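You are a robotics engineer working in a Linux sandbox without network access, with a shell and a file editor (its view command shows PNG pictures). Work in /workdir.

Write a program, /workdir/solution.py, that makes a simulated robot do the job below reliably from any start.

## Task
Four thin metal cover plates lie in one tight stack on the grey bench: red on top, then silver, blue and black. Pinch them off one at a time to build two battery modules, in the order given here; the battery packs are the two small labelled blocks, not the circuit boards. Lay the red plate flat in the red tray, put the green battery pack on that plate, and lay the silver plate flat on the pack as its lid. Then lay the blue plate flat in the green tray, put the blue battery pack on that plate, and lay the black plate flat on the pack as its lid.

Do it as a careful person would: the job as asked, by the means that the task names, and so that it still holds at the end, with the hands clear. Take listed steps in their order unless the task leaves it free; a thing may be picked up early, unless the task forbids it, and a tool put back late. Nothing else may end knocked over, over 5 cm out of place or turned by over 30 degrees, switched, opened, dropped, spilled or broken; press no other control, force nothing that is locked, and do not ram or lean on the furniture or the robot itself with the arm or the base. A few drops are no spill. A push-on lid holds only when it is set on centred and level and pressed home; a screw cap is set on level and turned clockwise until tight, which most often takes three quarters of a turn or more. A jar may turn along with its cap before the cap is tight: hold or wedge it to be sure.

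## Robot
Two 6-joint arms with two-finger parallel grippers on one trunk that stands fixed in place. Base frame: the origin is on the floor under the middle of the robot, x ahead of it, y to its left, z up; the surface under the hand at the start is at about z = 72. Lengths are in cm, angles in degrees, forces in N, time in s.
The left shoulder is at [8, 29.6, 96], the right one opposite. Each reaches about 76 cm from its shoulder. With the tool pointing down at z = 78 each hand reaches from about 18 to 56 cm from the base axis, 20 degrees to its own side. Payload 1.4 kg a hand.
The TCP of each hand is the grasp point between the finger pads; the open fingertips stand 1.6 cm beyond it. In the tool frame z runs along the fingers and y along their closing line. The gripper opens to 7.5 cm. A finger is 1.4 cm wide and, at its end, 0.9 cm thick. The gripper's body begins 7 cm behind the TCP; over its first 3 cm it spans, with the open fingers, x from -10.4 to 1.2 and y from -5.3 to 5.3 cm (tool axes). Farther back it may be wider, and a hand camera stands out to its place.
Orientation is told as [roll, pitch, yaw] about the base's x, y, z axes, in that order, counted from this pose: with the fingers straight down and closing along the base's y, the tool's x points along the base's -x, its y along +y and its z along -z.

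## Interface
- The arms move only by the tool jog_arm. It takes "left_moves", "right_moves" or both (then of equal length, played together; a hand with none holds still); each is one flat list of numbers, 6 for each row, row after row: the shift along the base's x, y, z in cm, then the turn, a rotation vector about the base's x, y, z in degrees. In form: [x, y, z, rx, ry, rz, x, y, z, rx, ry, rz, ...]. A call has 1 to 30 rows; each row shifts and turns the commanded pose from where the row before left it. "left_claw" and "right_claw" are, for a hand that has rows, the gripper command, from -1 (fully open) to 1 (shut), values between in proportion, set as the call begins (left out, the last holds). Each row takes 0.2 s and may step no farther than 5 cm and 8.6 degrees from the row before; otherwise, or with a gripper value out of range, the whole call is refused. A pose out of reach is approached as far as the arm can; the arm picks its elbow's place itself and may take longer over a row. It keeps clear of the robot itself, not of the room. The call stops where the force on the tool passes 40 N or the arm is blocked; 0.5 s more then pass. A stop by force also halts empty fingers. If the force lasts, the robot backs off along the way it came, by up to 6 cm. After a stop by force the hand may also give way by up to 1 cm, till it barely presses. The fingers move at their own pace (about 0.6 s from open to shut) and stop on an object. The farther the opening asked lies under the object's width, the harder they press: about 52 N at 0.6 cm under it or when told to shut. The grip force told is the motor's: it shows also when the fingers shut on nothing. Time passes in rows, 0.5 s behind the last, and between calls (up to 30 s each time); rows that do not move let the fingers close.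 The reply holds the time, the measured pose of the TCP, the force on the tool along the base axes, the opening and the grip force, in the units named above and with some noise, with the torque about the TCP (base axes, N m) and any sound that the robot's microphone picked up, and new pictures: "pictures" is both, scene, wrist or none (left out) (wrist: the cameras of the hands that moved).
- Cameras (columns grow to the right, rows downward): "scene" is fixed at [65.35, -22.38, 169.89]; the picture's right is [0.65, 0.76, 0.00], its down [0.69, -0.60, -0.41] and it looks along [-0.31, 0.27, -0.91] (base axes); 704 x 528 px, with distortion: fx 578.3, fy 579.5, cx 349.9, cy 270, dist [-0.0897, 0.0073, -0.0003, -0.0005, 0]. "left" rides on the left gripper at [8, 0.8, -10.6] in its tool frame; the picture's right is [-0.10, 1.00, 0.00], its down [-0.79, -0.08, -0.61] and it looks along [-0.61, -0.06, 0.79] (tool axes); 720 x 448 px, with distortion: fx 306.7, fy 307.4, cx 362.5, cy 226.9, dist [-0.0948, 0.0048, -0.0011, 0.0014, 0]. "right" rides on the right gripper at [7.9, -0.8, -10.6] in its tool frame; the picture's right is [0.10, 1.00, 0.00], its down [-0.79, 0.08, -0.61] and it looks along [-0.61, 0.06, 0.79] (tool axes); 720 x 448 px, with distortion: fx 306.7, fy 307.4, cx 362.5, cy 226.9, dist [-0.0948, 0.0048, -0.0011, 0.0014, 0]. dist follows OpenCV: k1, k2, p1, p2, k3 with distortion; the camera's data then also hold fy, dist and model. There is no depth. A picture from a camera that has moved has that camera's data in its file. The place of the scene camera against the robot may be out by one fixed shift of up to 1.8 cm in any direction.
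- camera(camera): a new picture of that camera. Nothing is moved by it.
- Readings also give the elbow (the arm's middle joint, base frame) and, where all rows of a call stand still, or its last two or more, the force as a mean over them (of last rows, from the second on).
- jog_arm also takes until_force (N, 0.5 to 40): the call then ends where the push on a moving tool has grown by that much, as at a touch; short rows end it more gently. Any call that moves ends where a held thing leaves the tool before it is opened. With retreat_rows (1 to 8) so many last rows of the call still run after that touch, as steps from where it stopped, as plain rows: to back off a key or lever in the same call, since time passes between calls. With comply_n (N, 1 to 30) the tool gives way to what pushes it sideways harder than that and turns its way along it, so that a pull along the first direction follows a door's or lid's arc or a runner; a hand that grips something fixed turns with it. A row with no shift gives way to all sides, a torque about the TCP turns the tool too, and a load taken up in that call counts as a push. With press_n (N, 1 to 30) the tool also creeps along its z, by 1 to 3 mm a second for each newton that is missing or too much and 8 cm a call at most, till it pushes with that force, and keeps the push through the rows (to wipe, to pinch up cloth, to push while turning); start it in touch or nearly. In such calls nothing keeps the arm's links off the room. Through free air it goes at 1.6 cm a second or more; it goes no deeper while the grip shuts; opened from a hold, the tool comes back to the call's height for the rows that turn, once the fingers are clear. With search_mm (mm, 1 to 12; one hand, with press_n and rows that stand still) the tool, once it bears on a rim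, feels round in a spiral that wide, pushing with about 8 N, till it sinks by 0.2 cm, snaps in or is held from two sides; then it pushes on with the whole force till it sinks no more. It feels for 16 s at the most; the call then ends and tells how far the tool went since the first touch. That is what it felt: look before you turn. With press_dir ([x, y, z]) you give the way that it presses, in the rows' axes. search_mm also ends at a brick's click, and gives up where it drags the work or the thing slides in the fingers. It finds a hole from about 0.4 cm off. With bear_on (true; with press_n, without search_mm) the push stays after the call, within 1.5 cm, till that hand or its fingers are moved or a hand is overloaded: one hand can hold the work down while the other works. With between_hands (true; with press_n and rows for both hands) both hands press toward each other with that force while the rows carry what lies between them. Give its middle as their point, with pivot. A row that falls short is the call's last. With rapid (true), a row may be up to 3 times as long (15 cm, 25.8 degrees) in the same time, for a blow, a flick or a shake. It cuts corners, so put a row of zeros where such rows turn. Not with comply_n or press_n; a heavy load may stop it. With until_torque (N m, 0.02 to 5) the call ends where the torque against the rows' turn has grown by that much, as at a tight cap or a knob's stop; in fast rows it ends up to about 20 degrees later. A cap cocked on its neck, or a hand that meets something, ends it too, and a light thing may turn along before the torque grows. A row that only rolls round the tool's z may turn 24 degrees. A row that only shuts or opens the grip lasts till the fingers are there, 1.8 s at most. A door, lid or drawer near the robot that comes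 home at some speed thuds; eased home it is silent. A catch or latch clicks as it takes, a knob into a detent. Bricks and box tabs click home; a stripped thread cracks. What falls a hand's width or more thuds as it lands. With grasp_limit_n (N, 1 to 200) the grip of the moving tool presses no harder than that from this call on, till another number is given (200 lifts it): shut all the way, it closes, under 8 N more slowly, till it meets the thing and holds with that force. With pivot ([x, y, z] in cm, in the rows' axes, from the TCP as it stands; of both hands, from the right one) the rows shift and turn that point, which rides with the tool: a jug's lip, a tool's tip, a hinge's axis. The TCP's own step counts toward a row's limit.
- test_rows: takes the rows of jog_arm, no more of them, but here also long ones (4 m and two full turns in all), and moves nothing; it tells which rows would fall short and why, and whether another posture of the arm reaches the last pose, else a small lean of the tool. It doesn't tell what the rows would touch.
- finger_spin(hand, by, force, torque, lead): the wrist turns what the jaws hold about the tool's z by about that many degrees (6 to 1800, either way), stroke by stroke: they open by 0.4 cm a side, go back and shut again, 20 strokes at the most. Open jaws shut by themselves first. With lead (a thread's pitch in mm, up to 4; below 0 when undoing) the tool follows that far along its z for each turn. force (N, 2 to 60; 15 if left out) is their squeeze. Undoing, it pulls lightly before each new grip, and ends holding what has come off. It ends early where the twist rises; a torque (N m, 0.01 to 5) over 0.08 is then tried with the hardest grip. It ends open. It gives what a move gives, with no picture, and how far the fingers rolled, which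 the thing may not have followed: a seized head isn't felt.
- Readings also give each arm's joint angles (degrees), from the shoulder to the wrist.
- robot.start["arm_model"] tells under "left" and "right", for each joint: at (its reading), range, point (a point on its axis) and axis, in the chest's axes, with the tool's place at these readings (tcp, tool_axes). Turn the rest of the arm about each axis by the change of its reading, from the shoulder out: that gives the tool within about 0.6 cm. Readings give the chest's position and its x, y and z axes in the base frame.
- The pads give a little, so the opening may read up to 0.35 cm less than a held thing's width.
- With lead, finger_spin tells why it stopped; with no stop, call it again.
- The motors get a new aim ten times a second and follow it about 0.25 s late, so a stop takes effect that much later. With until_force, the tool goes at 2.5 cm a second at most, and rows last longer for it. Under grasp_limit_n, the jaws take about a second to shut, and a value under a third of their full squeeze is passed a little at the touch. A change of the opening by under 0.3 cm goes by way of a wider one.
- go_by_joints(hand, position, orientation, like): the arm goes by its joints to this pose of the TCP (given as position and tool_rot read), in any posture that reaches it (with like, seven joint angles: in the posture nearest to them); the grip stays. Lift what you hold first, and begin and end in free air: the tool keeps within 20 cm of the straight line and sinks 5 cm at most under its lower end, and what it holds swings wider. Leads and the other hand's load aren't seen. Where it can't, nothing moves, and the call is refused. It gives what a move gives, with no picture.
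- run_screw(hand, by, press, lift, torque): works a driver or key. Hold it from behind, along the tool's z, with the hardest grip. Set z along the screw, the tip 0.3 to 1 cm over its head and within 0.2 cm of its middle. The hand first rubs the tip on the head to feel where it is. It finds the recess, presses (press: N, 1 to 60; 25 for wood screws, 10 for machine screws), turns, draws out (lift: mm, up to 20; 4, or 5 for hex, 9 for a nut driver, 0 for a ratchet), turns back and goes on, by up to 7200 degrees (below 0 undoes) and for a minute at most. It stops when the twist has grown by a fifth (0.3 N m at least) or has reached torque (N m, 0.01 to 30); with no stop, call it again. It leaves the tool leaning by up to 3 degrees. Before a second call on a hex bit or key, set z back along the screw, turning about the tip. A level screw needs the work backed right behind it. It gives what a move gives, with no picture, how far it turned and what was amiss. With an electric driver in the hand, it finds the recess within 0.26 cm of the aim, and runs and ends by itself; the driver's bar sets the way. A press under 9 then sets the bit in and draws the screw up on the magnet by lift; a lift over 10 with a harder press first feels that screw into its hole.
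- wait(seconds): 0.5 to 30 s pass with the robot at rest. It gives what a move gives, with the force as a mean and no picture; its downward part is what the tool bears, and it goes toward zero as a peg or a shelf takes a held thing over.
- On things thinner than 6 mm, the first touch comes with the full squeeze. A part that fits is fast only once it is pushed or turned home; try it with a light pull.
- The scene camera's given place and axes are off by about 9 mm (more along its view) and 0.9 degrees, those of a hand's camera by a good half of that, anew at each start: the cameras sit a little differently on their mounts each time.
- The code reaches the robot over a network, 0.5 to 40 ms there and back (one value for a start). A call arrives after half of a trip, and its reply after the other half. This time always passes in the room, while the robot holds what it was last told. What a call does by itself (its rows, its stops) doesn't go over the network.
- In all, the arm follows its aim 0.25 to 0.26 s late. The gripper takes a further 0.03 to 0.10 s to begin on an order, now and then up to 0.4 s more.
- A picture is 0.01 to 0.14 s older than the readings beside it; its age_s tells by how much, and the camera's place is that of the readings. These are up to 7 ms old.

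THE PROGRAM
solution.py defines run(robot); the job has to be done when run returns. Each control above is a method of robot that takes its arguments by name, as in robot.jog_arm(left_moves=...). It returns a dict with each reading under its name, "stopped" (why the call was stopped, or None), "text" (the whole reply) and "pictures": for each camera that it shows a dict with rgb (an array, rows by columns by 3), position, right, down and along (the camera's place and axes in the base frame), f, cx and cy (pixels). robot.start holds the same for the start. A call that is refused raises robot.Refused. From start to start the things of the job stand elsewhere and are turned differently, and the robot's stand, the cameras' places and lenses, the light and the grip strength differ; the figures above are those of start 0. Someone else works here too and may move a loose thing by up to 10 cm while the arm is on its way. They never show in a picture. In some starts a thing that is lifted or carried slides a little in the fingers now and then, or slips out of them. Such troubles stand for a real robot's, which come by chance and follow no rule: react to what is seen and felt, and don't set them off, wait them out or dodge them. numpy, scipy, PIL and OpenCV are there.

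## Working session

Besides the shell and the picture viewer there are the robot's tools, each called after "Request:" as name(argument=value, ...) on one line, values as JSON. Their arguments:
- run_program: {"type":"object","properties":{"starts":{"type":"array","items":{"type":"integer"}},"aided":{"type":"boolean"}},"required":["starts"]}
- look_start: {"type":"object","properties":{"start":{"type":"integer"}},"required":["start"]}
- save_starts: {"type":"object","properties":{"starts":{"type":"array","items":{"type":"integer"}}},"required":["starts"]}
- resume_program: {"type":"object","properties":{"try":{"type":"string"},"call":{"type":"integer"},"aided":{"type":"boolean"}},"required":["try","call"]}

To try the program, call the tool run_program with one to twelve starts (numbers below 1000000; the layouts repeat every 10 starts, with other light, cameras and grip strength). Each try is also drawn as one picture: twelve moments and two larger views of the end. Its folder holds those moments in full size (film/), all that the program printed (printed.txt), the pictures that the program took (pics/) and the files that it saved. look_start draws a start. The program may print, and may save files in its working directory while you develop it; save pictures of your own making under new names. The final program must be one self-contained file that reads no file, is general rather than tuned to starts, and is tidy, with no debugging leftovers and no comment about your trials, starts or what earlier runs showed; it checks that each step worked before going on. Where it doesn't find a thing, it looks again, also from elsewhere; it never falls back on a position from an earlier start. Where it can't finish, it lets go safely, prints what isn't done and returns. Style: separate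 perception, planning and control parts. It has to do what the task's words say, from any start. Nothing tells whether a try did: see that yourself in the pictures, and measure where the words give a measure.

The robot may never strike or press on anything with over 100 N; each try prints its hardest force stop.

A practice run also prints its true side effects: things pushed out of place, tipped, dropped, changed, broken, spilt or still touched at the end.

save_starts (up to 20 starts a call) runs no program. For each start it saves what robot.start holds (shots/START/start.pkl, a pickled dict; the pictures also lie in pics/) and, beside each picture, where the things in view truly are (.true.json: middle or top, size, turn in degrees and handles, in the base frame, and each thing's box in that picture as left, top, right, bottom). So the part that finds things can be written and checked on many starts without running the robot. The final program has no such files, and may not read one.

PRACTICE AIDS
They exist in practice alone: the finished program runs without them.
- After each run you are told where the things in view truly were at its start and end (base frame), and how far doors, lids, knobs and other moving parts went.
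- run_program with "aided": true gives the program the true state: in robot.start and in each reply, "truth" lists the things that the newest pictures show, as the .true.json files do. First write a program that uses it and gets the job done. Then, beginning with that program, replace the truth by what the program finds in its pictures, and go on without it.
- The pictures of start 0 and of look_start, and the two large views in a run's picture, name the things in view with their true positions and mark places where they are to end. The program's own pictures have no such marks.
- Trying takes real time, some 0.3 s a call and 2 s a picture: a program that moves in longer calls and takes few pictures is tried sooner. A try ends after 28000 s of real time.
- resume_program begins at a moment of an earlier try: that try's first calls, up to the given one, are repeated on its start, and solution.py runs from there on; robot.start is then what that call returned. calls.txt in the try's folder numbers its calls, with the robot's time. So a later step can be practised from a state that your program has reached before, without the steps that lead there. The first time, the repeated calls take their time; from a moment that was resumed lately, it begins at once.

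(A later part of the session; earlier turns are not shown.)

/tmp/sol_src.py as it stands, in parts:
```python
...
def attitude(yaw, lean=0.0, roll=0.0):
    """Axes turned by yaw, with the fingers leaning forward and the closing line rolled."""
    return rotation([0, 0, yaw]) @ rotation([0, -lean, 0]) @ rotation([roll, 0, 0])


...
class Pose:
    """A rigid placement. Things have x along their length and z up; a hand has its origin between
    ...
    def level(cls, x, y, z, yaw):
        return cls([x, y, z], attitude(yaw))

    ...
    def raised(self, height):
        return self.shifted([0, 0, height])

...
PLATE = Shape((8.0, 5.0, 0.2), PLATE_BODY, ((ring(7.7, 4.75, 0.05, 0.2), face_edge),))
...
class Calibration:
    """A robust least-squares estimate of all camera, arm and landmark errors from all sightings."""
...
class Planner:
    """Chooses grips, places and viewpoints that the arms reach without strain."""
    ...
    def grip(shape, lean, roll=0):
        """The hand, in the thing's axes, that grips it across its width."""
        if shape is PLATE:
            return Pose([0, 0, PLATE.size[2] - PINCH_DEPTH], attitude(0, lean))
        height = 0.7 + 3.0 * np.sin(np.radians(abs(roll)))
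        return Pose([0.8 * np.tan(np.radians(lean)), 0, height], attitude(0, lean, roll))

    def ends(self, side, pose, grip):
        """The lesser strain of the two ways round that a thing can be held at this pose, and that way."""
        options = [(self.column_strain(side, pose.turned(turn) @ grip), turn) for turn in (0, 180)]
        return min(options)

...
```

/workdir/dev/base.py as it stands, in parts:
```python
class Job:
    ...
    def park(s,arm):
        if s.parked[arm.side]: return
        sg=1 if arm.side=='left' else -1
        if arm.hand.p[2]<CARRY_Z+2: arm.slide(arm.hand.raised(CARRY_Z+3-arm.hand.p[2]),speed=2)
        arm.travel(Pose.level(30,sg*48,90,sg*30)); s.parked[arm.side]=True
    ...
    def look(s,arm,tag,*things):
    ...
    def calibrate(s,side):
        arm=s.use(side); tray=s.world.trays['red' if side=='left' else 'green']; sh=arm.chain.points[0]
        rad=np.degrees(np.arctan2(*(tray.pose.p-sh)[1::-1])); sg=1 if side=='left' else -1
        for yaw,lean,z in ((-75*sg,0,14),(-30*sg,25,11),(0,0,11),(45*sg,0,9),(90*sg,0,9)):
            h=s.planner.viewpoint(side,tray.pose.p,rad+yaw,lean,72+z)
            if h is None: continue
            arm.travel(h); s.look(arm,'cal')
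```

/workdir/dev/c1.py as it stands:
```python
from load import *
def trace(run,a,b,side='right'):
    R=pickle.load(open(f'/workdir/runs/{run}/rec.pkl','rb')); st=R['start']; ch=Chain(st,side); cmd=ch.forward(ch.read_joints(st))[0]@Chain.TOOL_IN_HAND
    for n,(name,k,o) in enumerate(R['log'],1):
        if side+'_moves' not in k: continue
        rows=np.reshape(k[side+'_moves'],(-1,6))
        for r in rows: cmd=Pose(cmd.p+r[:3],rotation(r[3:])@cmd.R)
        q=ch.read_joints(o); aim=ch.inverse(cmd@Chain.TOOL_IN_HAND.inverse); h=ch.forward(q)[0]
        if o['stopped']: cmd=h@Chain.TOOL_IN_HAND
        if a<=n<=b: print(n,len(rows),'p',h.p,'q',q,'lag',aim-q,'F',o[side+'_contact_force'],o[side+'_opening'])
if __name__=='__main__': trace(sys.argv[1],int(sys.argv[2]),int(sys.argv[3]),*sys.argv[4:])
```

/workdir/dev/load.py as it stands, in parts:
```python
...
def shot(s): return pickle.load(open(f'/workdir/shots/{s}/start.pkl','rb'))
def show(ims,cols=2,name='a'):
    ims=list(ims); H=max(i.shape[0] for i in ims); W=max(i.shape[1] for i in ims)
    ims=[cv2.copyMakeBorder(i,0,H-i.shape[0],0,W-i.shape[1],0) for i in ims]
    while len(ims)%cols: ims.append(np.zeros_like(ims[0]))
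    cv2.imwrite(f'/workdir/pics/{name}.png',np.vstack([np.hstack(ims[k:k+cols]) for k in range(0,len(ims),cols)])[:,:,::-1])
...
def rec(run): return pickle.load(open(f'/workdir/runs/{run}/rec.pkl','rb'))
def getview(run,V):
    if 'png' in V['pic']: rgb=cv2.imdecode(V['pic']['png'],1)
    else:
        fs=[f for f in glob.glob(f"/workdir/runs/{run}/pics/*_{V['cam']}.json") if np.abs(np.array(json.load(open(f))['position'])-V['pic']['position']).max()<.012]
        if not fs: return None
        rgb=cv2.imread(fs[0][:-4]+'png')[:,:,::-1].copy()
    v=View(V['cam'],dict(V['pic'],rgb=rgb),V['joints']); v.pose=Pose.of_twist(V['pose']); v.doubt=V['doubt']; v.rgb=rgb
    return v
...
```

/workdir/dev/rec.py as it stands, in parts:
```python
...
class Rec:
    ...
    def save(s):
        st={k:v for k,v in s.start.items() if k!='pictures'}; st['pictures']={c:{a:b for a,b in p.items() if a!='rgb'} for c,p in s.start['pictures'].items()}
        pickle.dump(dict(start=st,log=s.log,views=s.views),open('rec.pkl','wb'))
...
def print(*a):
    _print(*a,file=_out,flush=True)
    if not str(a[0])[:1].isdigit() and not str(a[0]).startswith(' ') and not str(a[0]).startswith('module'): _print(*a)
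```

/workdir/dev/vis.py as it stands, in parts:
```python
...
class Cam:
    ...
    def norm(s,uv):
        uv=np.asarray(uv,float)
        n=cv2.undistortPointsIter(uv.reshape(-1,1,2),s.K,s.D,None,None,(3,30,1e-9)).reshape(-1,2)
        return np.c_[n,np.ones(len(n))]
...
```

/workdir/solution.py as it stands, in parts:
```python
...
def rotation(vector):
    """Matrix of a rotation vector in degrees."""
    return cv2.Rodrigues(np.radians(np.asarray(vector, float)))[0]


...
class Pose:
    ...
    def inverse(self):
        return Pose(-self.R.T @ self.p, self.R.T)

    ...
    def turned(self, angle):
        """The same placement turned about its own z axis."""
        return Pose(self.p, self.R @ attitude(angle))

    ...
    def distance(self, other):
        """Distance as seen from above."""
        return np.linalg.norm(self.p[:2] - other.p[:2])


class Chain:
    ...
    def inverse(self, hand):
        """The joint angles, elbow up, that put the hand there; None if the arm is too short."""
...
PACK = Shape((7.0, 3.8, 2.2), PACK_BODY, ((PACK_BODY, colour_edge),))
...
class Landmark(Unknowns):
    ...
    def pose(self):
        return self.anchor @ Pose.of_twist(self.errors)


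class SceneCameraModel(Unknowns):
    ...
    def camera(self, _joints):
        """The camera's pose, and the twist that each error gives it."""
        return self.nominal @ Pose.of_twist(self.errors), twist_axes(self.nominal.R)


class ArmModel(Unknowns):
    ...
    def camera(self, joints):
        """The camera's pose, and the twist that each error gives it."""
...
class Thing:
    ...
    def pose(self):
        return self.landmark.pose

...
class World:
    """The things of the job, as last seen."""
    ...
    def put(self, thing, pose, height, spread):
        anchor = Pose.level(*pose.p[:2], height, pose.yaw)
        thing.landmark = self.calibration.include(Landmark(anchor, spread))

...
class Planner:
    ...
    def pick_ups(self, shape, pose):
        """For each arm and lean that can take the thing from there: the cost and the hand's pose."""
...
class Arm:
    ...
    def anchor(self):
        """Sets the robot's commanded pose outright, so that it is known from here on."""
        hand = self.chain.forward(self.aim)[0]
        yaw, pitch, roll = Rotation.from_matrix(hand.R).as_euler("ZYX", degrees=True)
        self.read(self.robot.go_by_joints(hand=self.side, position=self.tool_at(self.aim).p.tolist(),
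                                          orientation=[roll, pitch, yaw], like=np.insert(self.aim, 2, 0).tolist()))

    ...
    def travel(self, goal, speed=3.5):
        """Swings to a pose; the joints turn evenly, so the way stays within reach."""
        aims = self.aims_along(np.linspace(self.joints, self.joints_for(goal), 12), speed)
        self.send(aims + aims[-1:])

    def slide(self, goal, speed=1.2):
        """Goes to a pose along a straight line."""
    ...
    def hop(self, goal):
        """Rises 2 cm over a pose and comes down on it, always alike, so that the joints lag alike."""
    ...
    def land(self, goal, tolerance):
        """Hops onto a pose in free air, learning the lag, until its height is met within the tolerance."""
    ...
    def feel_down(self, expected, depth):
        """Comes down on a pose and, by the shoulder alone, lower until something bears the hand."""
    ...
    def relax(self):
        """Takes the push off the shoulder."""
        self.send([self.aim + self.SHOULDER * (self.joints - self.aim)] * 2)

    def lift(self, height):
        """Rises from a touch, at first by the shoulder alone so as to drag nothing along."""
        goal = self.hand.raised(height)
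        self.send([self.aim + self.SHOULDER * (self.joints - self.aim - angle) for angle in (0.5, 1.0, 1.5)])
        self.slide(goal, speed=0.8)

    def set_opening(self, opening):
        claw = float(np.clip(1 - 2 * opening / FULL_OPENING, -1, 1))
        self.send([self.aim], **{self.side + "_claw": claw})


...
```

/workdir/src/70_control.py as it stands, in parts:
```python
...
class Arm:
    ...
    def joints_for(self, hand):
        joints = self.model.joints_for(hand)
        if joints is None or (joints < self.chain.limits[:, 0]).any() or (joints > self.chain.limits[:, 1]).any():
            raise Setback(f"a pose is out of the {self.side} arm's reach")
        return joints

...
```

```bash
cd /workdir/dev; python c1.py 011_start3 50 73 | cut -c1-190; python - <<'EOF'
from load import *
for run in ('011_start3','011_start2','010_start3'):
    R=rec(run); print(run)
    for n,(name,k,o) in list(enumerate(R['log'],1))[-8:]:
        print(n,name,len(k.get('right_moves',[]))//6,k.get('right_claw'),o.get('right_position'),o.get('right_opening'),o.get('right_grasp_force'),o['stopped'],[l for l in o['text'].split('\n') if 'sound' in l or 'hear' in l])
EOF
```

```text
50 3 p [ 44.34 -22.5   73.09] q [ 10.95  43.73  99.03  37.11  76.39 -79.07] lag [ 0.09 -0.64 -0.08 -0.19 -0.01 -0.09] F [0.3, 0.1, -3.2] 4.91
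51 5 p [ 43.86 -22.68  73.95] q [ 10.84  42.67  98.63  39.79  76.41 -79.12] lag [-0.01 -0.79 -0.42  0.01  0.02 -0.06] F [-0.7, 0.1, -2.1] 4.91
53 10 p [ 43.91 -22.71  73.05] q [ 10.79  43.9   98.86  38.29  76.42 -79.19] lag [ 0.05  0.03 -0.05 -0.25  0.01  0.04] F [-2.4, 0.1, 0.4] 4.91
54 10 p [ 44.12 -22.55  73.28] q [ 10.95  43.6   98.77  38.15  76.41 -78.99] lag [-0.11  0.31  0.04 -0.11  0.02 -0.15] F [-2.3, -0.8, 1.1] 4.91
55 3 p [ 44.15 -22.56  72.54] q [ 10.92  44.71  98.78  37.08  76.41 -79.02] lag [-0.13  0.71  0.17 -0.42  0.02 -0.18] F [-0.4, 0.1, 1.0] 4.91
56 2 p [ 44.15 -22.6   72.5 ] q [ 10.86  44.83  98.68  37.16  76.39 -79.01] lag [-0.08  1.45  0.28 -0.51  0.05 -0.19] F [-2.5, -0.6, 3.5] 4.91
57 2 p [ 44.16 -22.53  72.52] q [ 10.96  44.78  98.69  37.13  76.4  -79.  ] lag [-0.18  0.04  0.27 -0.47  0.04 -0.2 ] F [2.5, -0.9, 0.6] 4.91
58 1 p [ 44.21 -22.53  72.57] q [ 10.96  44.71  98.7   37.08  76.41 -78.99] lag [-0.17  0.12  0.26 -0.42  0.03 -0.21] F [0.6, 0.1, 0.2] 6.22
59 3 p [ 44.41 -22.53  73.05] q [ 10.89  43.66  99.28  36.64  76.41 -78.97] lag [-0.11 -0.45 -0.32  0.01  0.03 -0.23] F [2.6, 0.2, -2.5] 6.22
60 8 p [ 44.03 -22.66  75.18] q [ 10.81  40.96  98.32  41.29  76.42 -79.02] lag [ 0.07 -0.27 -0.9   0.3  -0.   -0.04] F [-0.6, 0.0, -2.1] 6.22
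62 10 p [ 44.06 -22.4   72.69] q [ 11.22  44.4   98.93  37.22  76.5  -78.76] lag [ 0.02  0.36  0.06 -0.35 -0.07 -0.03] F [0.1, -0.7, 0.0] 6.22
63 10 p [ 44.01 -22.39  72.58] q [ 11.24  44.43  99.21  36.81  76.46 -78.7 ] lag [ 0.02  0.33 -0.21  0.03 -0.04 -0.09] F [0.5, -0.4, 0.3] 6.22
64 10 p [ 44.15 -22.37  72.77] q [ 11.24  44.13  99.21  36.78  76.49 -78.66] lag [ 0.03  0.63 -0.23  0.08 -0.07 -0.14] F [-0.6, -1.4, 0.8] 6.22
65 10 p [ 44.05 -22.45  72.66] q [ 11.1   44.46  98.92  37.2   76.41 -78.73] lag [ 0.16  0.34  0.03 -0.32 -0.   -0.08] F [2.9, 0.9, -0.6] 6.22
66 10 p [ 43.79 -22.4   72.51] q [ 11.21  44.49  99.31  37.12  76.33 -78.91] lag [ 0.07  0.31 -0.34 -0.26  0.08  0.1 ] F [-1.1, 0.2, -0.2] 6.22
67 10 p [ 44.09 -22.32  72.75] q [ 11.22  44.12  99.29  36.78  76.28 -78.78] lag [ 0.07  0.68 -0.35  0.07  0.13 -0.02] F [-3.6, 0.2, 1.5] 6.22
68 10 p [ 43.96 -22.39  72.61] q [ 11.21  44.48  99.03  37.19  76.4  -78.74] lag [ 0.08  0.35 -0.12 -0.32  0.03 -0.06] F [0.2, 0.0, -1.1] 6.22
69 1 p [ 43.96 -22.37  72.6 ] q [ 11.25  44.45  99.11  37.06  76.42 -78.71] lag [ 0.05  0.38 -0.2  -0.2   0.01 -0.09] F [2.3, 0.3, 0.6] 4.92
70 3 p [ 44.12 -22.38  73.21] q [ 11.2   43.3   99.51  37.1   76.43 -78.71] lag [ 0.1  -0.35 -0.59 -0.24  0.   -0.1 ] F [5.4, 0.1, -3.3] 4.92
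71 5 p [ 43.73 -22.43  74.14] q [ 11.23  42.22  98.95  39.77  76.41 -78.61] lag [-0.02 -0.48 -0.72  0.1   0.01 -0.14] F [0.2, -1.6, -2.9] 4.92
73 10 p [ 43.78 -22.49  73.69] q [ 11.13  42.96  98.83  39.28  76.41 -78.92] lag [ 0.1   0.87  0.   -1.2   0.02  0.16] F [0.3, 0.4, -0.8] 4.73
011_start3
66 jog_arm 10 None [43.89, -22.77, 74.07] 6.22 0.1 None []
67 jog_arm 10 None [44.17, -22.69, 74.3] 6.22 0.0 None []
68 jog_arm 10 None [44.05, -22.76, 74.16] 6.22 0.1 None []
69 jog_arm 1 -0.2533333333333334 [44.05, -22.74, 74.15] 4.92 14.6 None []
70 jog_arm 3 None [44.19, -22.75, 74.77] 4.92 14.5 None []
71 jog_arm 5 None [43.83, -22.79, 75.69] 4.92 14.3 None []
72 camera 0 None None None None None []
73 jog_arm 10 None [43.88, -22.85, 75.24] 4.73 0.0 stopped in row 8 (right hand): the held thing left the tool; the commanded pose is now the measured one []
011_start2
163 jog_arm 10 None [48.13, -27.47, 74.43] 6.22 0.0 None []
164 jog_arm 10 None [48.24, -27.56, 74.5] 6.22 0.0 None []
165 jog_arm 1 -0.2533333333333334 [48.16, -27.5, 74.35] 4.93 10.3 None []
166 jog_arm 3 None [48.39, -27.48, 75.09] 4.93 10.0 None []
167 jog_arm 5 None [47.97, -27.57, 75.91] 4.93 10.1 None []
168 camera 0 None None None None None []
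169 jog_arm 10 None [48.08, -27.53, 74.82] 4.93 10.9 None []
170 jog_arm 10 None [48.19, -27.52, 75.22] 4.76 0.1 stopped in row 8 (right hand): the held thing left the tool; the commanded pose is now the measured one []
010_start3
68 jog_arm 8 None [44.18, -22.48, 74.44] 6.18 0.0 None []
69 jog_arm 8 None [44.27, -22.56, 74.4] 6.18 0.0 None []
70 jog_arm 8 None [44.17, -22.59, 74.61] 6.18 0.0 None []
71 jog_arm 8 None [44.12, -22.6, 74.5] 6.18 0.0 None []
72 jog_arm 1 -0.2533333333333334 [44.03, -22.67, 74.32] 4.93 14.7 None []
73 jog_arm 9 None [43.74, -22.74, 75.77] 4.93 14.5 None []
74 camera 0 None None None None None []
75 jog_arm 8 None [44.13, -22.54, 77.47] 4.63 0.1 stopped in row 4 (right hand): the held thing left the tool; the commanded pose is now the measured one []
```

```bash
cd /workdir/dev; python - <<'EOF'
from load import *
for run in ('011_start3','011_start2','010_start3','011_start6'):
    R=rec(run); print(run)
    for n,(name,k,o) in enumerate(R['log'],1):
        if name=='camera' and o.get('truth') and n>40:
            p=max([t for t in o['truth'] if 'plate' in t['name']],key=lambda t:t['centre'][2])
            if p['centre'][2]>73: print(n,R['log'][n-2][2]['time_s'],p['centre'],p['yaw'],p['tilt'],p['foot_top_z'])
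EOF
ls ../runs/011_start3/pics ../runs/011_start3/film | head -60
```

```text
011_start3
52 90.8 [43.9, -22.0, 74.1] -90.0 0 [74.0, 74.2]
72 125.3 [43.7, -22.0, 74.2] -90.0 0 [74.1, 74.3]
011_start2
55 99.9 [48.8, -27.0, 74.0] -90.0 0 [73.9, 74.1]
69 118.7 [48.7, -27.0, 74.0] -90.0 0 [73.9, 74.1]
91 156.4 [48.5, -27.0, 74.0] -91.0 0 [73.9, 74.2]
106 177.8 [48.7, -27.0, 74.1] -91.0 0 [74.0, 74.2]
119 194.1 [48.6, -27.0, 73.7] -91.0 15 [72.6, 74.9]
142 223.3 [48.0, -27.0, 73.9] -91.0 7 [73.3, 74.5]
168 272.4 [47.8, -27.1, 73.9] -91.0 18 [72.6, 75.3]
010_start3
74 135.4 [43.5, -22.1, 74.1] -90.0 1 [74.0, 74.2]
011_start6
49 79.5 [44.0, -27.0, 74.1] -90.0 0 [73.9, 74.2]
63 98.2 [43.8, -26.9, 74.0] -90.0 0 [73.8, 74.1]
77 117.2 [43.5, -26.8, 73.9] -90.0 1 [73.8, 74.1]
107 164.6 [42.9, -26.6, 74.0] -90.0 0 [73.9, 74.1]
163 253.6 [43.0, -26.4, 74.0] -91.0 1 [73.9, 74.1]
178 274.9 [43.0, -26.4, 74.0] -90.0 1 [73.8, 74.1]
195 301.4 [43.4, -26.3, 73.9] -90.0 0 [73.8, 74.1]
209 318.6 [43.8, -26.3, 73.9] -90.0 1 [73.8, 74.0]
223 337.4 [44.2, -26.1, 74.0] -90.0 1 [73.9, 74.1]
236 353.7 [44.6, -26.1, 73.9] -89.0 2 [73.7, 74.1]
../runs/011_start3/film:
00_0s.png
01_11s.png
02_18s.png
03_30s.png
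04_48s.png
05_62s.png
06_70s.png
07_82s.png
08_93s.png
09_106s.png
10_114s.png
11_127s.png

../runs/011_start3/pics:
000_left.json
000_left.png
000_right.json
000_right.png
000_scene.json
000_scene.png
006_scene.json
006_scene.png
010_right.json
010_right.png
012_right.json
012_right.png
015_right.json
015_right.png
018_right.json
018_right.png
020_right.json
020_right.png
025_right.json
025_right.png
027_right.json
027_right.png
054_right.json
054_right.png
064_right.json
064_right.png
075_right.json
075_right.png
089_right.json
089_right.png
```

```bash
cd /workdir/dev; cat > d1.py <<'EOF'
from load import *
def things(k):
    return json.load(open(glob.glob(f'/workdir/shots/{k}/pics/*scene.true.json')[0]))['things']
for k in range(10):
    st=shot(k); cal=Calibration(st); P=Planner(cal.models); T=things(k)
    out=[]
    for name in ('red re','green pa'):
        t=[t for t in T if t['name'].startswith(name)][0]; tray=Pose.level(*t['centre'][:2],72,t['yaw'])
        for rng in (((0,),(0,)),((0,2,-2,3.5,-3.5),(0,1,-1)),((0,2.5,-2.5,4.5,-4.5),(0,1.8,-1.8))):
            res=[]
            for lean in (0,6,12,18):
                best=(np.inf,0)
                for a,c,yaw in product(*rng,range(0,180,15)):
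                    g=tray@Pose.level(a,c,.4,yaw); grip=P.grip(PLATE,lean)
                    s=max(P.ends('right',g,grip)[0],P.ends('right',g.raised(2.4),grip)[0]); best=min(best,(s,yaw))
                res.append('%3.1f'%best[0])
            out.append('/'.join(res))
        out.append('|')
    print(k,[t for t in T if t['name'].startswith('red re')][0]['centre'][:2],' '.join(out))
EOF
python d1.py
```

```text
0 [46.4, 4.5] 1.2/inf/inf/0.0 0.0/0.0/0.0/0.0 0.0/0.0/0.0/0.0 | 0.0/0.0/0.0/0.0 0.0/0.0/0.0/0.0 0.0/0.0/0.0/0.0 |
1 [33.6, 4.8] 0.0/0.0/0.0/0.0 0.0/0.0/0.0/0.0 0.0/0.0/0.0/0.0 | 0.0/0.0/0.0/0.0 0.0/0.0/0.0/0.0 0.0/0.0/0.0/0.0 |
2 [42.8, 13.1] inf/inf/inf/inf 1.1/inf/inf/0.0 0.3/1.0/0.3/0.0 | 0.0/0.0/0.0/0.0 0.0/0.0/0.0/0.0 0.0/0.0/0.0/0.0 |
3 [32.7, 10.6] 0.0/0.0/0.0/0.0 0.0/0.0/0.0/0.0 0.0/0.0/0.0/0.0 | 0.0/0.0/0.0/0.0 0.0/0.0/0.0/0.0 0.0/0.0/0.0/0.0 |
4 [36.7, 6.7] 0.0/0.0/0.0/0.0 0.0/0.0/0.0/0.0 0.0/0.0/0.0/0.0 | 0.0/0.0/0.0/0.0 0.0/0.0/0.0/0.0 0.0/0.0/0.0/0.0 |
5 [36.2, 2.9] 0.0/0.0/0.0/0.0 0.0/0.0/0.0/0.0 0.0/0.0/0.0/0.0 | 0.0/0.0/0.0/0.0 0.0/0.0/0.0/0.0 0.0/0.0/0.0/0.0 |
6 [43.3, 8.1] 1.3/inf/inf/0.0 0.0/0.0/0.0/0.0 0.0/0.0/0.0/0.0 | 0.0/0.0/0.0/0.0 0.0/0.0/0.0/0.0 0.0/0.0/0.0/0.0 |
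7 [42.0, 7.0] 0.2/0.5/0.1/0.0 0.0/0.0/0.0/0.0 0.0/0.0/0.0/0.0 | 0.0/0.0/0.0/0.0 0.0/0.0/0.0/0.0 0.0/0.0/0.0/0.0 |
8 [36.1, 9.8] 0.0/0.0/0.0/0.0 0.0/0.0/0.0/0.0 0.0/0.0/0.0/0.0 | 0.0/0.0/0.0/0.0 0.0/0.0/0.0/0.0 0.0/0.0/0.0/0.0 |
9 [35.9, 5.1] 0.0/0.0/0.0/0.0 0.0/0.0/0.0/0.0 0.0/0.0/0.0/0.0 | 0.0/0.0/0.0/0.0 0.0/0.0/0.0/0.0 0.0/0.0/0.0/0.0 |
```

```bash
cd /workdir/dev; python - <<'EOF'
from load import *
st=shot(0); cal=Calibration(st); P=Planner(cal.models); m=cal.models['right']
print(m.chain.limits.T, m.chain.points, m.chain.wrist)
for lean in (-12,-6,0,6,12,18,24):
    for z in (72.5,81):
        print(lean,z,m.joints_for(Pose([46.4,4.5,z],attitude(42,lean))),m.joints_for(Pose([46.4,4.5,z],attitude(90,lean))))
EOF
```

```text
[[-148.  -88.    2.  -88.    2. -118.]
 [ 173.  118.  175.   88.  178.  118.]] [[  6.   -30.    91.91]
 [  8.01 -30.    96.  ]
 [  8.   -30.   122.39]
 [ 32.5  -30.   128.4 ]
 [ 36.45 -30.01 121.  ]
 [ 32.5  -30.   117.47]] [ 32.5 -30.  121. ]
-12 72.5 None None
-12 81 None None
-6 72.5 None None
-6 81 None None
0 72.5 None None
0 81 None None
6 72.5 None None
6 81 None None
12 72.5 [40.52 73.79 41.16 53.06 89.69 -1.45] [ 40.92  75.37  37.74  58.97  80.96 -48.45]
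12 81 [40.52 71.23 26.87 69.9  89.69 -1.45] None
18 72.5 [40.46 64.62 60.25 37.14 89.52 -1.46] [ 39.29  68.4   52.13  47.84  76.16 -49.29]
18 81 [40.46 57.95 53.28 50.78 89.52 -1.46] [ 39.29  62.89  43.35  62.13  76.16 -49.29]
24 72.5 [40.4  58.65 73.61 23.75 89.35 -1.46] [ 37.6   63.84  62.2   38.77  71.2  -49.87]
24 81 [40.4  50.49 68.42 37.09 89.35 -1.46] [ 37.6   56.88  55.65  52.27  71.2  -49.87]
```

```bash
cd /workdir/dev; python - <<'EOF'
from load import *
st=shot(0); cal=Calibration(st); P=Planner(cal.models); m=cal.models['right']
for yaw in range(0,360,30):
    g=Pose.level(46.4,4.5,72.4,yaw); print(yaw,P.ends('right',g,P.grip(PLATE,0)),m.joints_for(g@P.grip(PLATE,0)))
import inspect; print(inspect.getsource(Planner.grip))
EOF
sed -n 1,30p d1.py | grep -n "lean in"
```

```text
0 (inf, 0) None
30 (inf, 0) None
60 (inf, 0) None
90 (inf, 0) None
120 (np.float64(1.316671026229598), 180) None
150 (np.float64(0.6876707818762093), 0) [  45.09   72.92   43.81   63.27   90.   -104.91]
180 (inf, 0) [  43.78   66.12   57.55   56.32   90.   -136.22]
210 (inf, 0) [  41.44   63.2    63.45   53.35   90.   -168.56]
240 (inf, 0) [ 38.78  63.72  62.41  53.87  90.   158.78]
270 (inf, 0) [ 36.69  67.72  54.34  57.94  90.   126.69]
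300 (np.float64(1.3166710262296057), 0) [35.77 76.16 37.24 66.6  90.   95.77]
330 (np.float64(0.6876707818762142), 180) None
    @staticmethod
    def grip(shape, lean, roll=0):
        """The hand, in the thing's axes, that grips it across its width."""
        if shape is PLATE:
            return Pose([0, 0, PLATE.size[2] - PINCH_DEPTH], attitude(0, lean))
        height = 0.7 + 3.0 * np.sin(np.radians(abs(roll)))
        return Pose([0.8 * np.tan(np.radians(lean)), 0, height], attitude(0, lean, roll))

11:            for lean in (0,6,12,18):
```

```bash
cd /workdir; cat > dev/e8.py <<'EOF'
    def plates(s):
        return sorted([(t['centre'][2],*t['centre'][:2],t['yaw'],t['tilt']) for t in s.robot.truth if 'plate' in t['name']],reverse=True)
    def run(s):
        W=s.world
        for a in s.arms.values(): s.park(a); a.anchor()
        t=W.plates['red']; pk=W.packs['green']; s.look(None,'scene',*W.trays.values(),t,pk); s.calibrate('right'); arm=s.arms['right']
        grip=Pose([0,0,.2]); G=lambda: Pose.level(*t.pose.p[:2],72.6,t.pose.yaw).turned(s.planner.ends('right',t.pose,grip)[1])@grip
        arm.set_opening(6.2); arm.travel(G().raised(6)); s.look(arm,'pick6',t); arm.slide(G().raised(2.5)); s.look(arm,'pick2',t)
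        top=G(); Z={-1:[],1:[]}
        for sg in (-1,1):
            c=arm.feel_down(top@Pose([0,-sg*1.3,0]),.8); Z[sg].append((c@[0,sg*arm.opening/2,0])[2]); arm.lift(.8); top=top.raised(Z[sg][-1]-top.p[2])
        s.look(arm,'touched',t); z0=np.mean(list(Z.values())); roll=np.degrees((np.mean(Z[1])-np.mean(Z[-1]))/6.2); out=[]
        for k in range(6):
            g=G(); hand=Pose([*g.p[:2],z0-.11],rotation(g.R[:,0]*roll)@g.R); arm.land(hand,.03); arm.set_opening(4.7 if k%2==0 else 4.55); h=arm.hand; t0=s.robot.t; f=arm.squeeze
            try:
                arm.lift(1.5)
                for j in range(8): arm.hop(h.raised(1))
                s.robot.camera(camera='right'); res='ok tilt %d'%s.plates()[0][4]; arm.feel_down(h,.5); arm.relax()
            except Setback as e: res='SLIP %.0fs'%(s.robot.t-t0)
            out.append('d%.2f %.0fN %s'%(z0-h.p[2],f,res))
            arm.set_opening(6.2); arm.slide(h.raised(2.5)); s.world.put(t,g,72.6,World.NEARBY); s.look(arm,'again',t)
            if abs(s.plates()[0][0]-72.7)>.05 or t.pose.distance(Pose([*s.plates()[1][1:3],0]))>2: break
        print('R',out)
        s.calibrate('left'); arm=s.arms['left']; t=pk
        for k in range(2):
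            hand=min((v for (side,lean),v in s.planner.pick_ups(PACK,t.pose).items() if side=='left'),key=lambda v:v[0])[1]; arm.travel(hand.raised(6)); s.look(arm,'pick6',t)
        grip=t.pose.inverse@hand; arm.slide(hand); arm.set_opening(3.3); arm.lift(2); out=[]
        try:
            for k in range(7):
                s.robot.camera(camera='left'); p=min((q for q in s.robot.truth if 'pack' in q['name']),key=lambda q:np.linalg.norm(q['centre']-arm.hand.p))
                out.append((np.round(arm.hand.inverse@p['centre'],1).tolist(),p['tilt']))
                for j in range(5): arm.hop(hand.raised(1.5))
        except Setback as e: out.append('SLIP')
        print('P',out)
def run(robot):
    r=Rec(robot)
    try: Job(r).run()
    except Setback as e: print('SETBACK',e)
    finally: r.save()
EOF
cat src/[0-9]*.py dev/rec.py dev/base.py dev/e8.py > solution.py; python -m py_compile solution.py
```

```text
(no output)
```

Request:
run_program(starts=[3,1,5,8], aided=true)

```text
start 3: the program ran to its end; ended at 509 s after 257 calls; force stops 0; side effects: pack is still touched; plate doesn't lie flat; picture: runs/012_start3/film.png
truly, at the start (base frame, cm): aluminium plate middle [44.0, -22.0, 72.7], turned -90.0 degrees; red rework tray middle [32.7, 10.6, 73.2], turned 174.0 degrees; battery pack middle [29.0, 31.6, 73.1], turned 121.0 degrees; aluminium plate middle [44.0, -22.0, 72.5], turned -90.0 degrees; aluminium plate middle [44.0, -22.0, 72.3], turned -90.0 degrees; green pass tray middle [41.4, -6.1, 73.2], turned -178.0 degrees; battery pack middle [57.9, 16.7, 73.1], turned -116.0 degrees; aluminium plate middle [44.0, -22.0, 72.1], turned -90.0 degrees
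truly, at the end (base frame, cm): aluminium plate middle [41.4, -22.2, 72.7], turned -88.0 degrees; red rework tray middle [32.7, 10.6, 73.2], turned 174.0 degrees; battery pack middle [29.0, 31.4, 73.4], turned 122.0 degrees; aluminium plate middle [44.0, -22.0, 72.5], turned -90.0 degrees; aluminium plate middle [44.0, -22.0, 72.3], turned -90.0 degrees; green pass tray middle [41.4, -6.1, 73.2], turned -178.0 degrees; battery pack middle [57.9, 16.7, 73.1], turned -116.0 degrees; aluminium plate middle [44.0, -22.0, 72.1], turned -90.0 degrees; flash button middle [59.2, -44.0, 77.2], slid to -0.0 (shut 0.0, open 0.4); test button middle [59.2, -39.0, 77.2], slid to -0.0 (shut 0.0, open 0.4); circuit board middle [58.0, -22.0, 72.9], turned -86.0 degrees
truly, parts that move: engrave button slides from 0 (shut) to 4 (open) mm: -0 at the start, -0 to -0 on the way, -0 at the end; main switch turns from 0 (shut) to 90 (open) degrees: 0 at the start, 0 to 0 on the way, 0 at the end; flash button slides from 0 (shut) to 4 (open) mm: -0 at the start, -0 to -0 on the way, -0 at the end; test button slides from 0 (shut) to 4 (open) mm: -0 at the start, -0 to -0 on the way, -0 at the end; tester lid clamp turns from 0 (shut) to 90 (open) degrees: 90 at the start, 90 to 90 on the way, 90 at the end; tester lid turns from 0 (shut) to 100 (open) degrees: -0 at the start, -0 to -0 on the way, -0 at the end; inspect button slides from 0 (shut) to 4 (open) mm: -0 at the start, -0 to -0 on the way, -0 at the end; kitchen scale tare button slides from 0 (shut) to 2 (open) mm: -0 at the start, -0 to -0 on the way, -0 at the end
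R ['d0.11 15N ok tilt 0', 'd0.13 25N ok tilt 0', 'd0.18 15N ok tilt 1', 'd0.03 0N ok tilt 0', 'd0.06 0N ok tilt 0', 'd0.11 0N ok tilt 12']
P [([-0.5, -0.8, 0.6], 0), ([-0.5, -0.8, -0.2], 3), ([-0.5, -0.8, -0.2], 3), ([-0.5, -0.9, -0.6], 5), ([-0.5, -0.8, -0.6], 5), ([-0.6, -0.8, -0.9], 6), ([-0.4, -0.8, -1.0], 5)]

start 1: the program ran to its end; ended at 465 s after 235 calls; force stops 0; side effects: none; picture: runs/012_start1/film.png
truly, at the start (base frame, cm): aluminium plate middle [44.0, -27.0, 72.7], turned -90.0 degrees; red rework tray middle [33.6, 4.8, 73.2], turned -2.0 degrees; battery pack middle [47.9, 22.4, 73.1], turned 20.0 degrees; aluminium plate middle [44.0, -27.0, 72.5], turned -90.0 degrees; aluminium plate middle [44.0, -27.0, 72.3], turned -90.0 degrees; green pass tray middle [42.0, -13.0, 73.2], turned 0.0 degrees; battery pack middle [53.3, 5.0, 73.1], turned 2.0 degrees; aluminium plate middle [44.0, -27.0, 72.1], turned -90.0 degrees; circuit board middle [58.0, -27.0, 72.9], turned -86.0 degrees; hex key middle [65.5, -31.0, 72.2], turned -85.0 degrees; test button middle [59.2, -44.0, 77.2], slid to -0.0 (shut 0.0, open 0.4); flash button middle [59.2, -49.0, 77.2], slid to -0.0 (shut 0.0, open 0.4)
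truly, at the end (base frame, cm): aluminium plate middle [43.8, -26.7, 72.7], turned -90.0 degrees; red rework tray middle [33.6, 4.8, 73.2], turned -2.0 degrees; battery pack middle [47.9, 22.4, 73.1], turned 18.0 degrees; aluminium plate middle [43.7, -27.0, 72.5], turned -90.0 degrees; aluminium plate middle [44.0, -27.0, 72.3], turned -90.0 degrees; green pass tray middle [42.0, -13.0, 73.2], turned 0.0 degrees; battery pack middle [53.3, 5.0, 73.1], turned 2.0 degrees; inspect button middle [65.0, 37.0, 78.7], slid to -0.0 (shut 0.0, open 0.4); reset button middle [73.0, 34.5, 78.7], slid to -0.0 (shut 0.0, open 0.4); engrave button middle [65.0, 45.0, 78.7], slid to -0.0 (shut 0.0, open 0.4); kitchen scale tare button middle [80.4, 13.5, 73.9], slid to -0.0 (shut 0.0, open 0.2); circuit board middle [58.0, -27.0, 72.9], turned -86.0 degrees; tester lid clamp middle [67.1, -61.8, 81.7], turned to 90.0 degrees (shut 0.0, open 90.0); kitchen scale middle [89.0, 19.0, 72.9], turned -90.0 degrees; circuit board middle [82.0, 0.0, 72.9], turned 3.0 degrees; hex key middle [65.5, -31.0, 72.2], turned -85.0 degrees
truly, parts that move: test button slides from 0 (shut) to 4 (open) mm: -0 at the start, -0 to -0 on the way, -0 at the end; flash button slides from 0 (shut) to 4 (open) mm: -0 at the start, -0 to -0 on the way, -0 at the end; engrave button slides from 0 (shut) to 4 (open) mm: -0 at the start, -0 to -0 on the way, -0 at the end; main switch turns from 0 (shut) to 90 (open) degrees: 0 at the start, 0 to 0 on the way, 0 at the end; inspect button slides from 0 (shut) to 4 (open) mm: -0 at the start, -0 to -0 on the way, -0 at the end; tester lid clamp turns from 0 (shut) to 90 (open) degrees: 90 at the start, 90 to 90 on the way, 90 at the end; kitchen scale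 tare button slides from 0 (shut) to 2 (open) mm: -0 at the start, -0 to -0 on the way, -0 at the end; tester lid turns from 0 (shut) to 100 (open) degrees: -0 at the start, -0 to -0 on the way, -0 at the end
R ['d0.14 14N ok tilt 0', 'd0.23 30N ok tilt 0', 'd0.12 18N ok tilt 0', 'd0.11 25N ok tilt 0', 'd0.09 14N ok tilt 0', 'd0.05 25N SLIP 8s']
P [([-0.7, 0.7, 0.3], 1), ([-0.6, 0.6, 0.4], 0), ([-0.7, 0.6, 0.3], 0), ([-0.6, 0.6, 0.3], 0), ([-0.7, 0.6, 0.4], 0), ([-0.7, 0.6, 0.4], 0), ([-0.6, 0.6, 0.4], 0), 'SLIP']

start 5: the program ran to its end; ended at 422 s after 220 calls; force stops 0; side effects: pack is still touched; picture: runs/012_start5/film.png
truly, at the start (base frame, cm): aluminium plate middle [44.0, -27.0, 72.7], turned -90.0 degrees; red rework tray middle [36.2, 2.9, 73.2], turned 1.0 degrees; battery pack middle [33.4, 20.8, 73.1], turned 143.0 degrees; aluminium plate middle [44.0, -27.0, 72.5], turned -90.0 degrees; aluminium plate middle [44.0, -27.0, 72.3], turned -90.0 degrees; green pass tray middle [42.0, -13.0, 73.2], turned 0.0 degrees; battery pack middle [50.4, 22.6, 73.1], turned -68.0 degrees; aluminium plate middle [44.0, -27.0, 72.1], turned -90.0 degrees; inspect button middle [65.0, 37.0, 78.7], slid to -0.0 (shut 0.0, open 0.4); test button middle [59.2, -44.0, 77.2], slid to -0.0 (shut 0.0, open 0.4); flash button middle [59.2, -49.0, 77.2], slid to -0.0 (shut 0.0, open 0.4); engrave button middle [65.0, 45.0, 78.7], slid to -0.0 (shut 0.0, open 0.4); reset button middle [73.0, 34.5, 78.7], slid to -0.0 (shut 0.0, open 0.4); circuit board middle [58.0, -27.0, 72.9], turned -86.0 degrees
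truly, at the end (base frame, cm): aluminium plate middle [43.5, -27.0, 72.7], turned -93.0 degrees; red rework tray middle [36.2, 2.9, 73.2], turned 1.0 degrees; battery pack middle [33.3, 20.6, 73.8], turned 144.0 degrees; aluminium plate middle [44.9, -27.1, 72.5], turned -90.0 degrees; green pass tray middle [42.0, -13.0, 73.2], turned 0.0 degrees; battery pack middle [50.4, 22.6, 73.1], turned -68.0 degrees; inspect button middle [65.0, 37.0, 78.7], slid to -0.0 (shut 0.0, open 0.4); circuit board middle [58.0, -27.0, 72.9], turned -86.0 degrees; engrave button middle [65.0, 45.0, 78.7], slid to -0.0 (shut 0.0, open 0.4); reset button middle [73.0, 34.5, 78.7], slid to -0.0 (shut 0.0, open 0.4); hex key middle [65.5, -31.0, 72.2], turned -85.0 degrees
truly, parts that move: inspect button slides from 0 (shut) to 4 (open) mm: -0 at the start, -0 to -0 on the way, -0 at the end; test button slides from 0 (shut) to 4 (open) mm: -0 at the start, -0 to -0 on the way, -0 at the end; flash button slides from 0 (shut) to 4 (open) mm: -0 at the start, -0 to -0 on the way, -0 at the end; engrave button slides from 0 (shut) to 4 (open) mm: -0 at the start, -0 to -0 on the way, -0 at the end; reset button slides from 0 (shut) to 4 (open) mm: -0 at the start, -0 to -0 on the way, -0 at the end; main switch turns from 0 (shut) to 90 (open) degrees: 0 at the start, 0 to 0 on the way, 0 at the end; tester lid clamp turns from 0 (shut) to 90 (open) degrees: 90 at the start, 90 to 90 on the way, 90 at the end; tester lid turns from 0 (shut) to 100 (open) degrees: -0 at the start, -0 to -0 on the way, -0 at the end
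R ['d0.10 15N ok tilt 0', 'd0.14 26N ok tilt 0', 'd0.10 16N ok tilt 0', 'd0.11 26N SLIP 15s', 'd0.11 16N SLIP 18s', 'd0.14 26N ok tilt 0']
P [([0.6, 0.7, 0.6], 0), ([0.6, 0.7, 0.7], 0), ([0.6, 0.7, 0.7], 0), ([0.5, 0.7, 0.3], 0), ([0.6, 0.6, 0.4], 0), ([0.6, 0.6, -0.0], 1), ([0.6, 0.7, -0.0], 1)]

start 8: the program ran to its end; ended at 424 s after 216 calls; force stops 0; side effects: pack is still touched; picture: runs/012_start8/film.png
truly, at the start (base frame, cm): aluminium plate middle [44.0, -22.0, 72.7], turned -90.0 degrees; red rework tray middle [36.1, 9.8, 73.2], turned -171.0 degrees; battery pack middle [31.6, 26.1, 73.1], turned 63.0 degrees; aluminium plate middle [44.0, -22.0, 72.5], turned -90.0 degrees; aluminium plate middle [44.0, -22.0, 72.3], turned -90.0 degrees; green pass tray middle [46.3, -7.8, 73.2], turned 174.0 degrees; battery pack middle [53.2, 30.1, 73.1], turned -35.0 degrees; aluminium plate middle [44.0, -22.0, 72.1], turned -90.0 degrees; flash button middle [59.2, -44.0, 77.2], slid to -0.0 (shut 0.0, open 0.4); test button middle [59.2, -39.0, 77.2], slid to -0.0 (shut 0.0, open 0.4); inspect button middle [65.0, 42.0, 78.7], slid to -0.0 (shut 0.0, open 0.4); circuit board middle [58.0, -22.0, 72.9], turned -86.0 degrees
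truly, at the end (base frame, cm): aluminium plate middle [43.8, -21.7, 72.7], turned -92.0 degrees; red rework tray middle [36.1, 9.8, 73.2], turned -171.0 degrees; battery pack middle [31.6, 26.3, 74.9], turned 63.0 degrees; aluminium plate middle [44.0, -22.1, 72.5], turned -92.0 degrees; aluminium plate middle [44.0, -22.0, 72.3], turned -90.0 degrees; green pass tray middle [46.3, -7.8, 73.2], turned 174.0 degrees; battery pack middle [53.2, 30.1, 73.1], turned -35.0 degrees; aluminium plate middle [44.0, -22.0, 72.1], turned -90.0 degrees; flash button middle [59.2, -44.0, 77.2], slid to -0.0 (shut 0.0, open 0.4); test button middle [59.2, -39.0, 77.2], slid to -0.0 (shut 0.0, open 0.4); inspect button middle [65.0, 42.0, 78.7], slid to -0.0 (shut 0.0, open 0.4); tester lid clamp middle [67.1, -56.8, 81.7], turned to 90.0 degrees (shut 0.0, open 90.0); engrave button middle [65.0, 50.0, 78.7], slid to -0.0 (shut 0.0, open 0.4); circuit board middle [58.0, -22.0, 72.9], turned -86.0 degrees; reset button middle [73.0, 39.5, 78.7], slid to -0.0 (shut 0.0, open 0.4)
truly, parts that move: flash button slides from 0 (shut) to 4 (open) mm: -0 at the start, -0 to -0 on the way, -0 at the end; test button slides from 0 (shut) to 4 (open) mm: -0 at the start, -0 to -0 on the way, -0 at the end; inspect button slides from 0 (shut) to 4 (open) mm: -0 at the start, -0 to -0 on the way, -0 at the end; engrave button slides from 0 (shut) to 4 (open) mm: -0 at the start, -0 to -0 on the way, -0 at the end; main switch turns from 0 (shut) to 90 (open) degrees: 0 at the start, 0 to 0 on the way, 0 at the end; tester lid clamp turns from 0 (shut) to 90 (open) degrees: 90 at the start, 90 to 90 on the way, 90 at the end; tester lid turns from 0 (shut) to 100 (open) degrees: -0 at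 the start, -0 to -0 on the way, -0 at the end; kitchen scale tare button slides from 0 (shut) to 2 (open) mm: -0 at the start, -0 to -0 on the way, -0 at the end
R ['d0.08 16N SLIP 5s', 'd0.07 26N ok tilt 0', 'd0.11 16N SLIP 15s', 'd0.16 26N SLIP 20s', 'd0.10 15N ok tilt 0', 'd0.10 27N ok tilt 0']
P [([0.7, -0.5, 0.4], 0), ([0.7, -0.6, 0.4], 0), ([0.7, -0.4, 0.4], 0), ([0.7, -0.4, 0.4], 0), ([0.8, -0.5, 0.3], 0), ([0.8, -0.5, 0.4], 0), ([0.7, -0.5, 0.4], 0)]
```

```bash
cd /workdir/dev; python - <<'EOF'
from load import *
for run in ('012_start8','012_start5','012_start1','012_start3'):
    R=rec(run); print(run); line=[]
    for n,(name,k,o) in enumerate(R['log'],1):
        if 'right_moves' in k:
            if o['right_opening']<5.5 :
                if not line: t0=o['time_s']
                line.append('%.1f'%o['right_grasp_force']+(' STOP@%.1f row %s z%.1f'%(o['time_s']-t0,o['stopped'].split()[3],o['right_position'][2]) if o['stopped'] else ''))
            elif line: print('  t%.0f'%t0,' '.join(line)); line=[]
EOF
```

```text
012_start8
  t74 15.8 15.9 16.0 0.1 STOP@4.9 row 8 z75.7
  t85 26.3 25.9 26.2 26.3 26.3 26.6 26.0 25.6 25.9 25.9 26.1 26.2 25.8 26.3 26.7 27.1 26.3 26.8
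  t136 15.5 15.2 15.8 15.6 15.6 15.2 15.4 0.0 STOP@15.1 row 9 z75.5
  t168 26.3 26.2 26.2 26.1 26.1 26.4 26.0 25.7 26.7 1.0 STOP@20.4 row 8 z75.5
  t210 15.2 15.8 15.4 15.7 15.6 15.2 15.4 15.4 15.9 15.4 15.0 15.3 15.2 15.8 15.9
  t257 26.8 26.3 26.2 26.4 26.2 26.8 26.4 26.3 26.5 27.0 26.1 26.2 26.5 26.4 26.0
012_start5
  t65 15.0 15.2 16.0 15.4 15.1 15.6 15.6 15.5 15.8 15.1 15.0 15.8 15.3 15.6 16.1 15.7
  t102 26.2 26.5 26.9 26.2 26.4 27.3 26.0 26.4 26.7 26.8 26.3 26.0 26.3 26.6 26.5
  t153 15.5 15.5 14.8 15.7 15.7 16.5 15.8 15.2 14.9 15.7 15.5 15.5 15.5 15.7 15.5
  t194 25.9 26.8 26.4 26.1 26.5 26.0 26.4 0.1 STOP@15.1 row 9 z75.2
  t230 15.8 15.9 16.3 15.9 16.3 15.5 15.6 15.6 0.1 STOP@17.8 row 9 z75.1
  t260 26.4 26.2 26.0 26.0 25.9 26.2 26.7 26.4 26.3 26.6 26.6 26.3 26.3 26.5 26.1
012_start1
  t71 14.5 14.7 14.2 14.4 14.6 14.2 14.5 14.8 14.6 13.9 14.4 14.8 15.2 14.2 14.5
  t107 29.6 29.5 29.6 30.4 30.1 29.6 29.4 30.2 29.7 29.5 30.0 29.5 29.7 29.7 29.8
  t154 18.4 18.2 18.6 18.5 18.2 18.5 18.6 18.2 17.9 17.9 18.3 18.2 18.4 18.2 18.6
  t216 25.4 25.3 24.4 24.9 24.8 25.0 25.4 25.1 24.3 25.6 25.3 24.9 25.1 24.9 25.2 25.2
  t268 14.2 14.8 14.8 15.0 14.5 14.9 14.9 14.8 14.6 14.6 14.9 14.9 14.7 14.9 14.5 15.2 14.4 15.3
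  t323 25.0 25.3 24.4 24.7 0.1 STOP@7.9 row 10 z75.0
012_start3
  t100 15.1 14.6 14.8 14.6 14.4 14.8 14.9 15.1 15.3 14.8 14.6 14.9 14.5 14.3 15.4
  t143 25.2 24.7 24.6 24.9 25.3 25.0 25.5 24.7 25.1 24.8 24.3 25.0 24.3 24.7 25.0 25.2
  t218 15.0 14.6 14.6 14.9 14.3 14.9 14.7 14.9 14.6 15.1 14.6 15.0 14.5 14.5 14.5
  t262 0.0 0.0 0.1 0.0 0.2 0.2 0.1 0.0 0.0 0.2 0.0 0.1 0.1 0.1 0.2 0.1
  t305 0.1 0.0 0.0 0.0 0.2 0.0 0.0 0.0 0.2 0.1 0.1 0.0 0.1 0.1 0.0
  t346 0.0 0.0 0.1 0.0 0.0 0.0 0.1 0.1 0.0 0.1 0.0 0.2 0.1 0.0 0.0
```

```bash
cd /workdir/dev; python - <<'EOF'
from load import *
import collections
for run in sorted(glob.glob('../runs/00[56]*')):
    R=rec(run[8:]); c=collections.Counter()
    for V in R['views']:
        if getview(run[8:],V) is not None: c[(V['tag'],tuple(x.split()[0]+x.split()[1][:2] for x in V['focus'])[:1])]+=1
    print(run[8:],len(R['views']),[k for k in c if k[1] and k[1][0][:3] in('sil','bla','blu')])
EOF
```

```text
005_start1 15 [('rest', ('silverpl',))]
006_start0 30 [('rest', ('silverpl',)), ('pick6', ('silverpl',)), ('pick2', ('silverpl',))]
006_start2 30 [('rest', ('silverpl',)), ('pick6', ('silverpl',)), ('pick2', ('silverpl',))]
006_start3 40 [('rest', ('silverpl',)), ('pick6', ('silverpl',)), ('pick2', ('silverpl',)), ('rest', ('bluepl',)), ('placed3', ('silverpl',)), ('placed7', ('silverpl',)), ('pick6', ('bluepl',)), ('pick2', ('bluepl',))]
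006_start4 56 [('rest', ('silverpl',)), ('pick6', ('silverpl',)), ('pick2', ('silverpl',)), ('rest', ('bluepl',)), ('placed3', ('silverpl',)), ('placed7', ('silverpl',)), ('pick6', ('bluepl',)), ('pick2', ('bluepl',)), ('rest', ('blackpl',)), ('placed3', ('bluepl',)), ('placed7', ('bluepl',)), ('pick6', ('bluepa',)), ('pick2', ('bluepa',)), ('target', ('bluepl',)), ('placed3', ('bluepa',)), ('placed7', ('bluepa',)), ('pick6', ('blackpl',)), ('pick2', ('blackpl',))]
006_start6 13 []
006_start9 13 []
```

```bash
cd /workdir/dev; python - <<'EOF'
from load import *
R=rec('006_start4'); ims=[]
for V in R['views']:
    if V['tag'] in('lifted','target','placed3') or (V['tag']=='pick2' and 'black' in V['focus'][0]):
        v=getview('006_start4',V); ims.append(cv2.resize(v.rgb,(360,224),interpolation=cv2.INTER_AREA))
print(len(ims)); show(ims[:16],4)
EOF
```

```text
16
```

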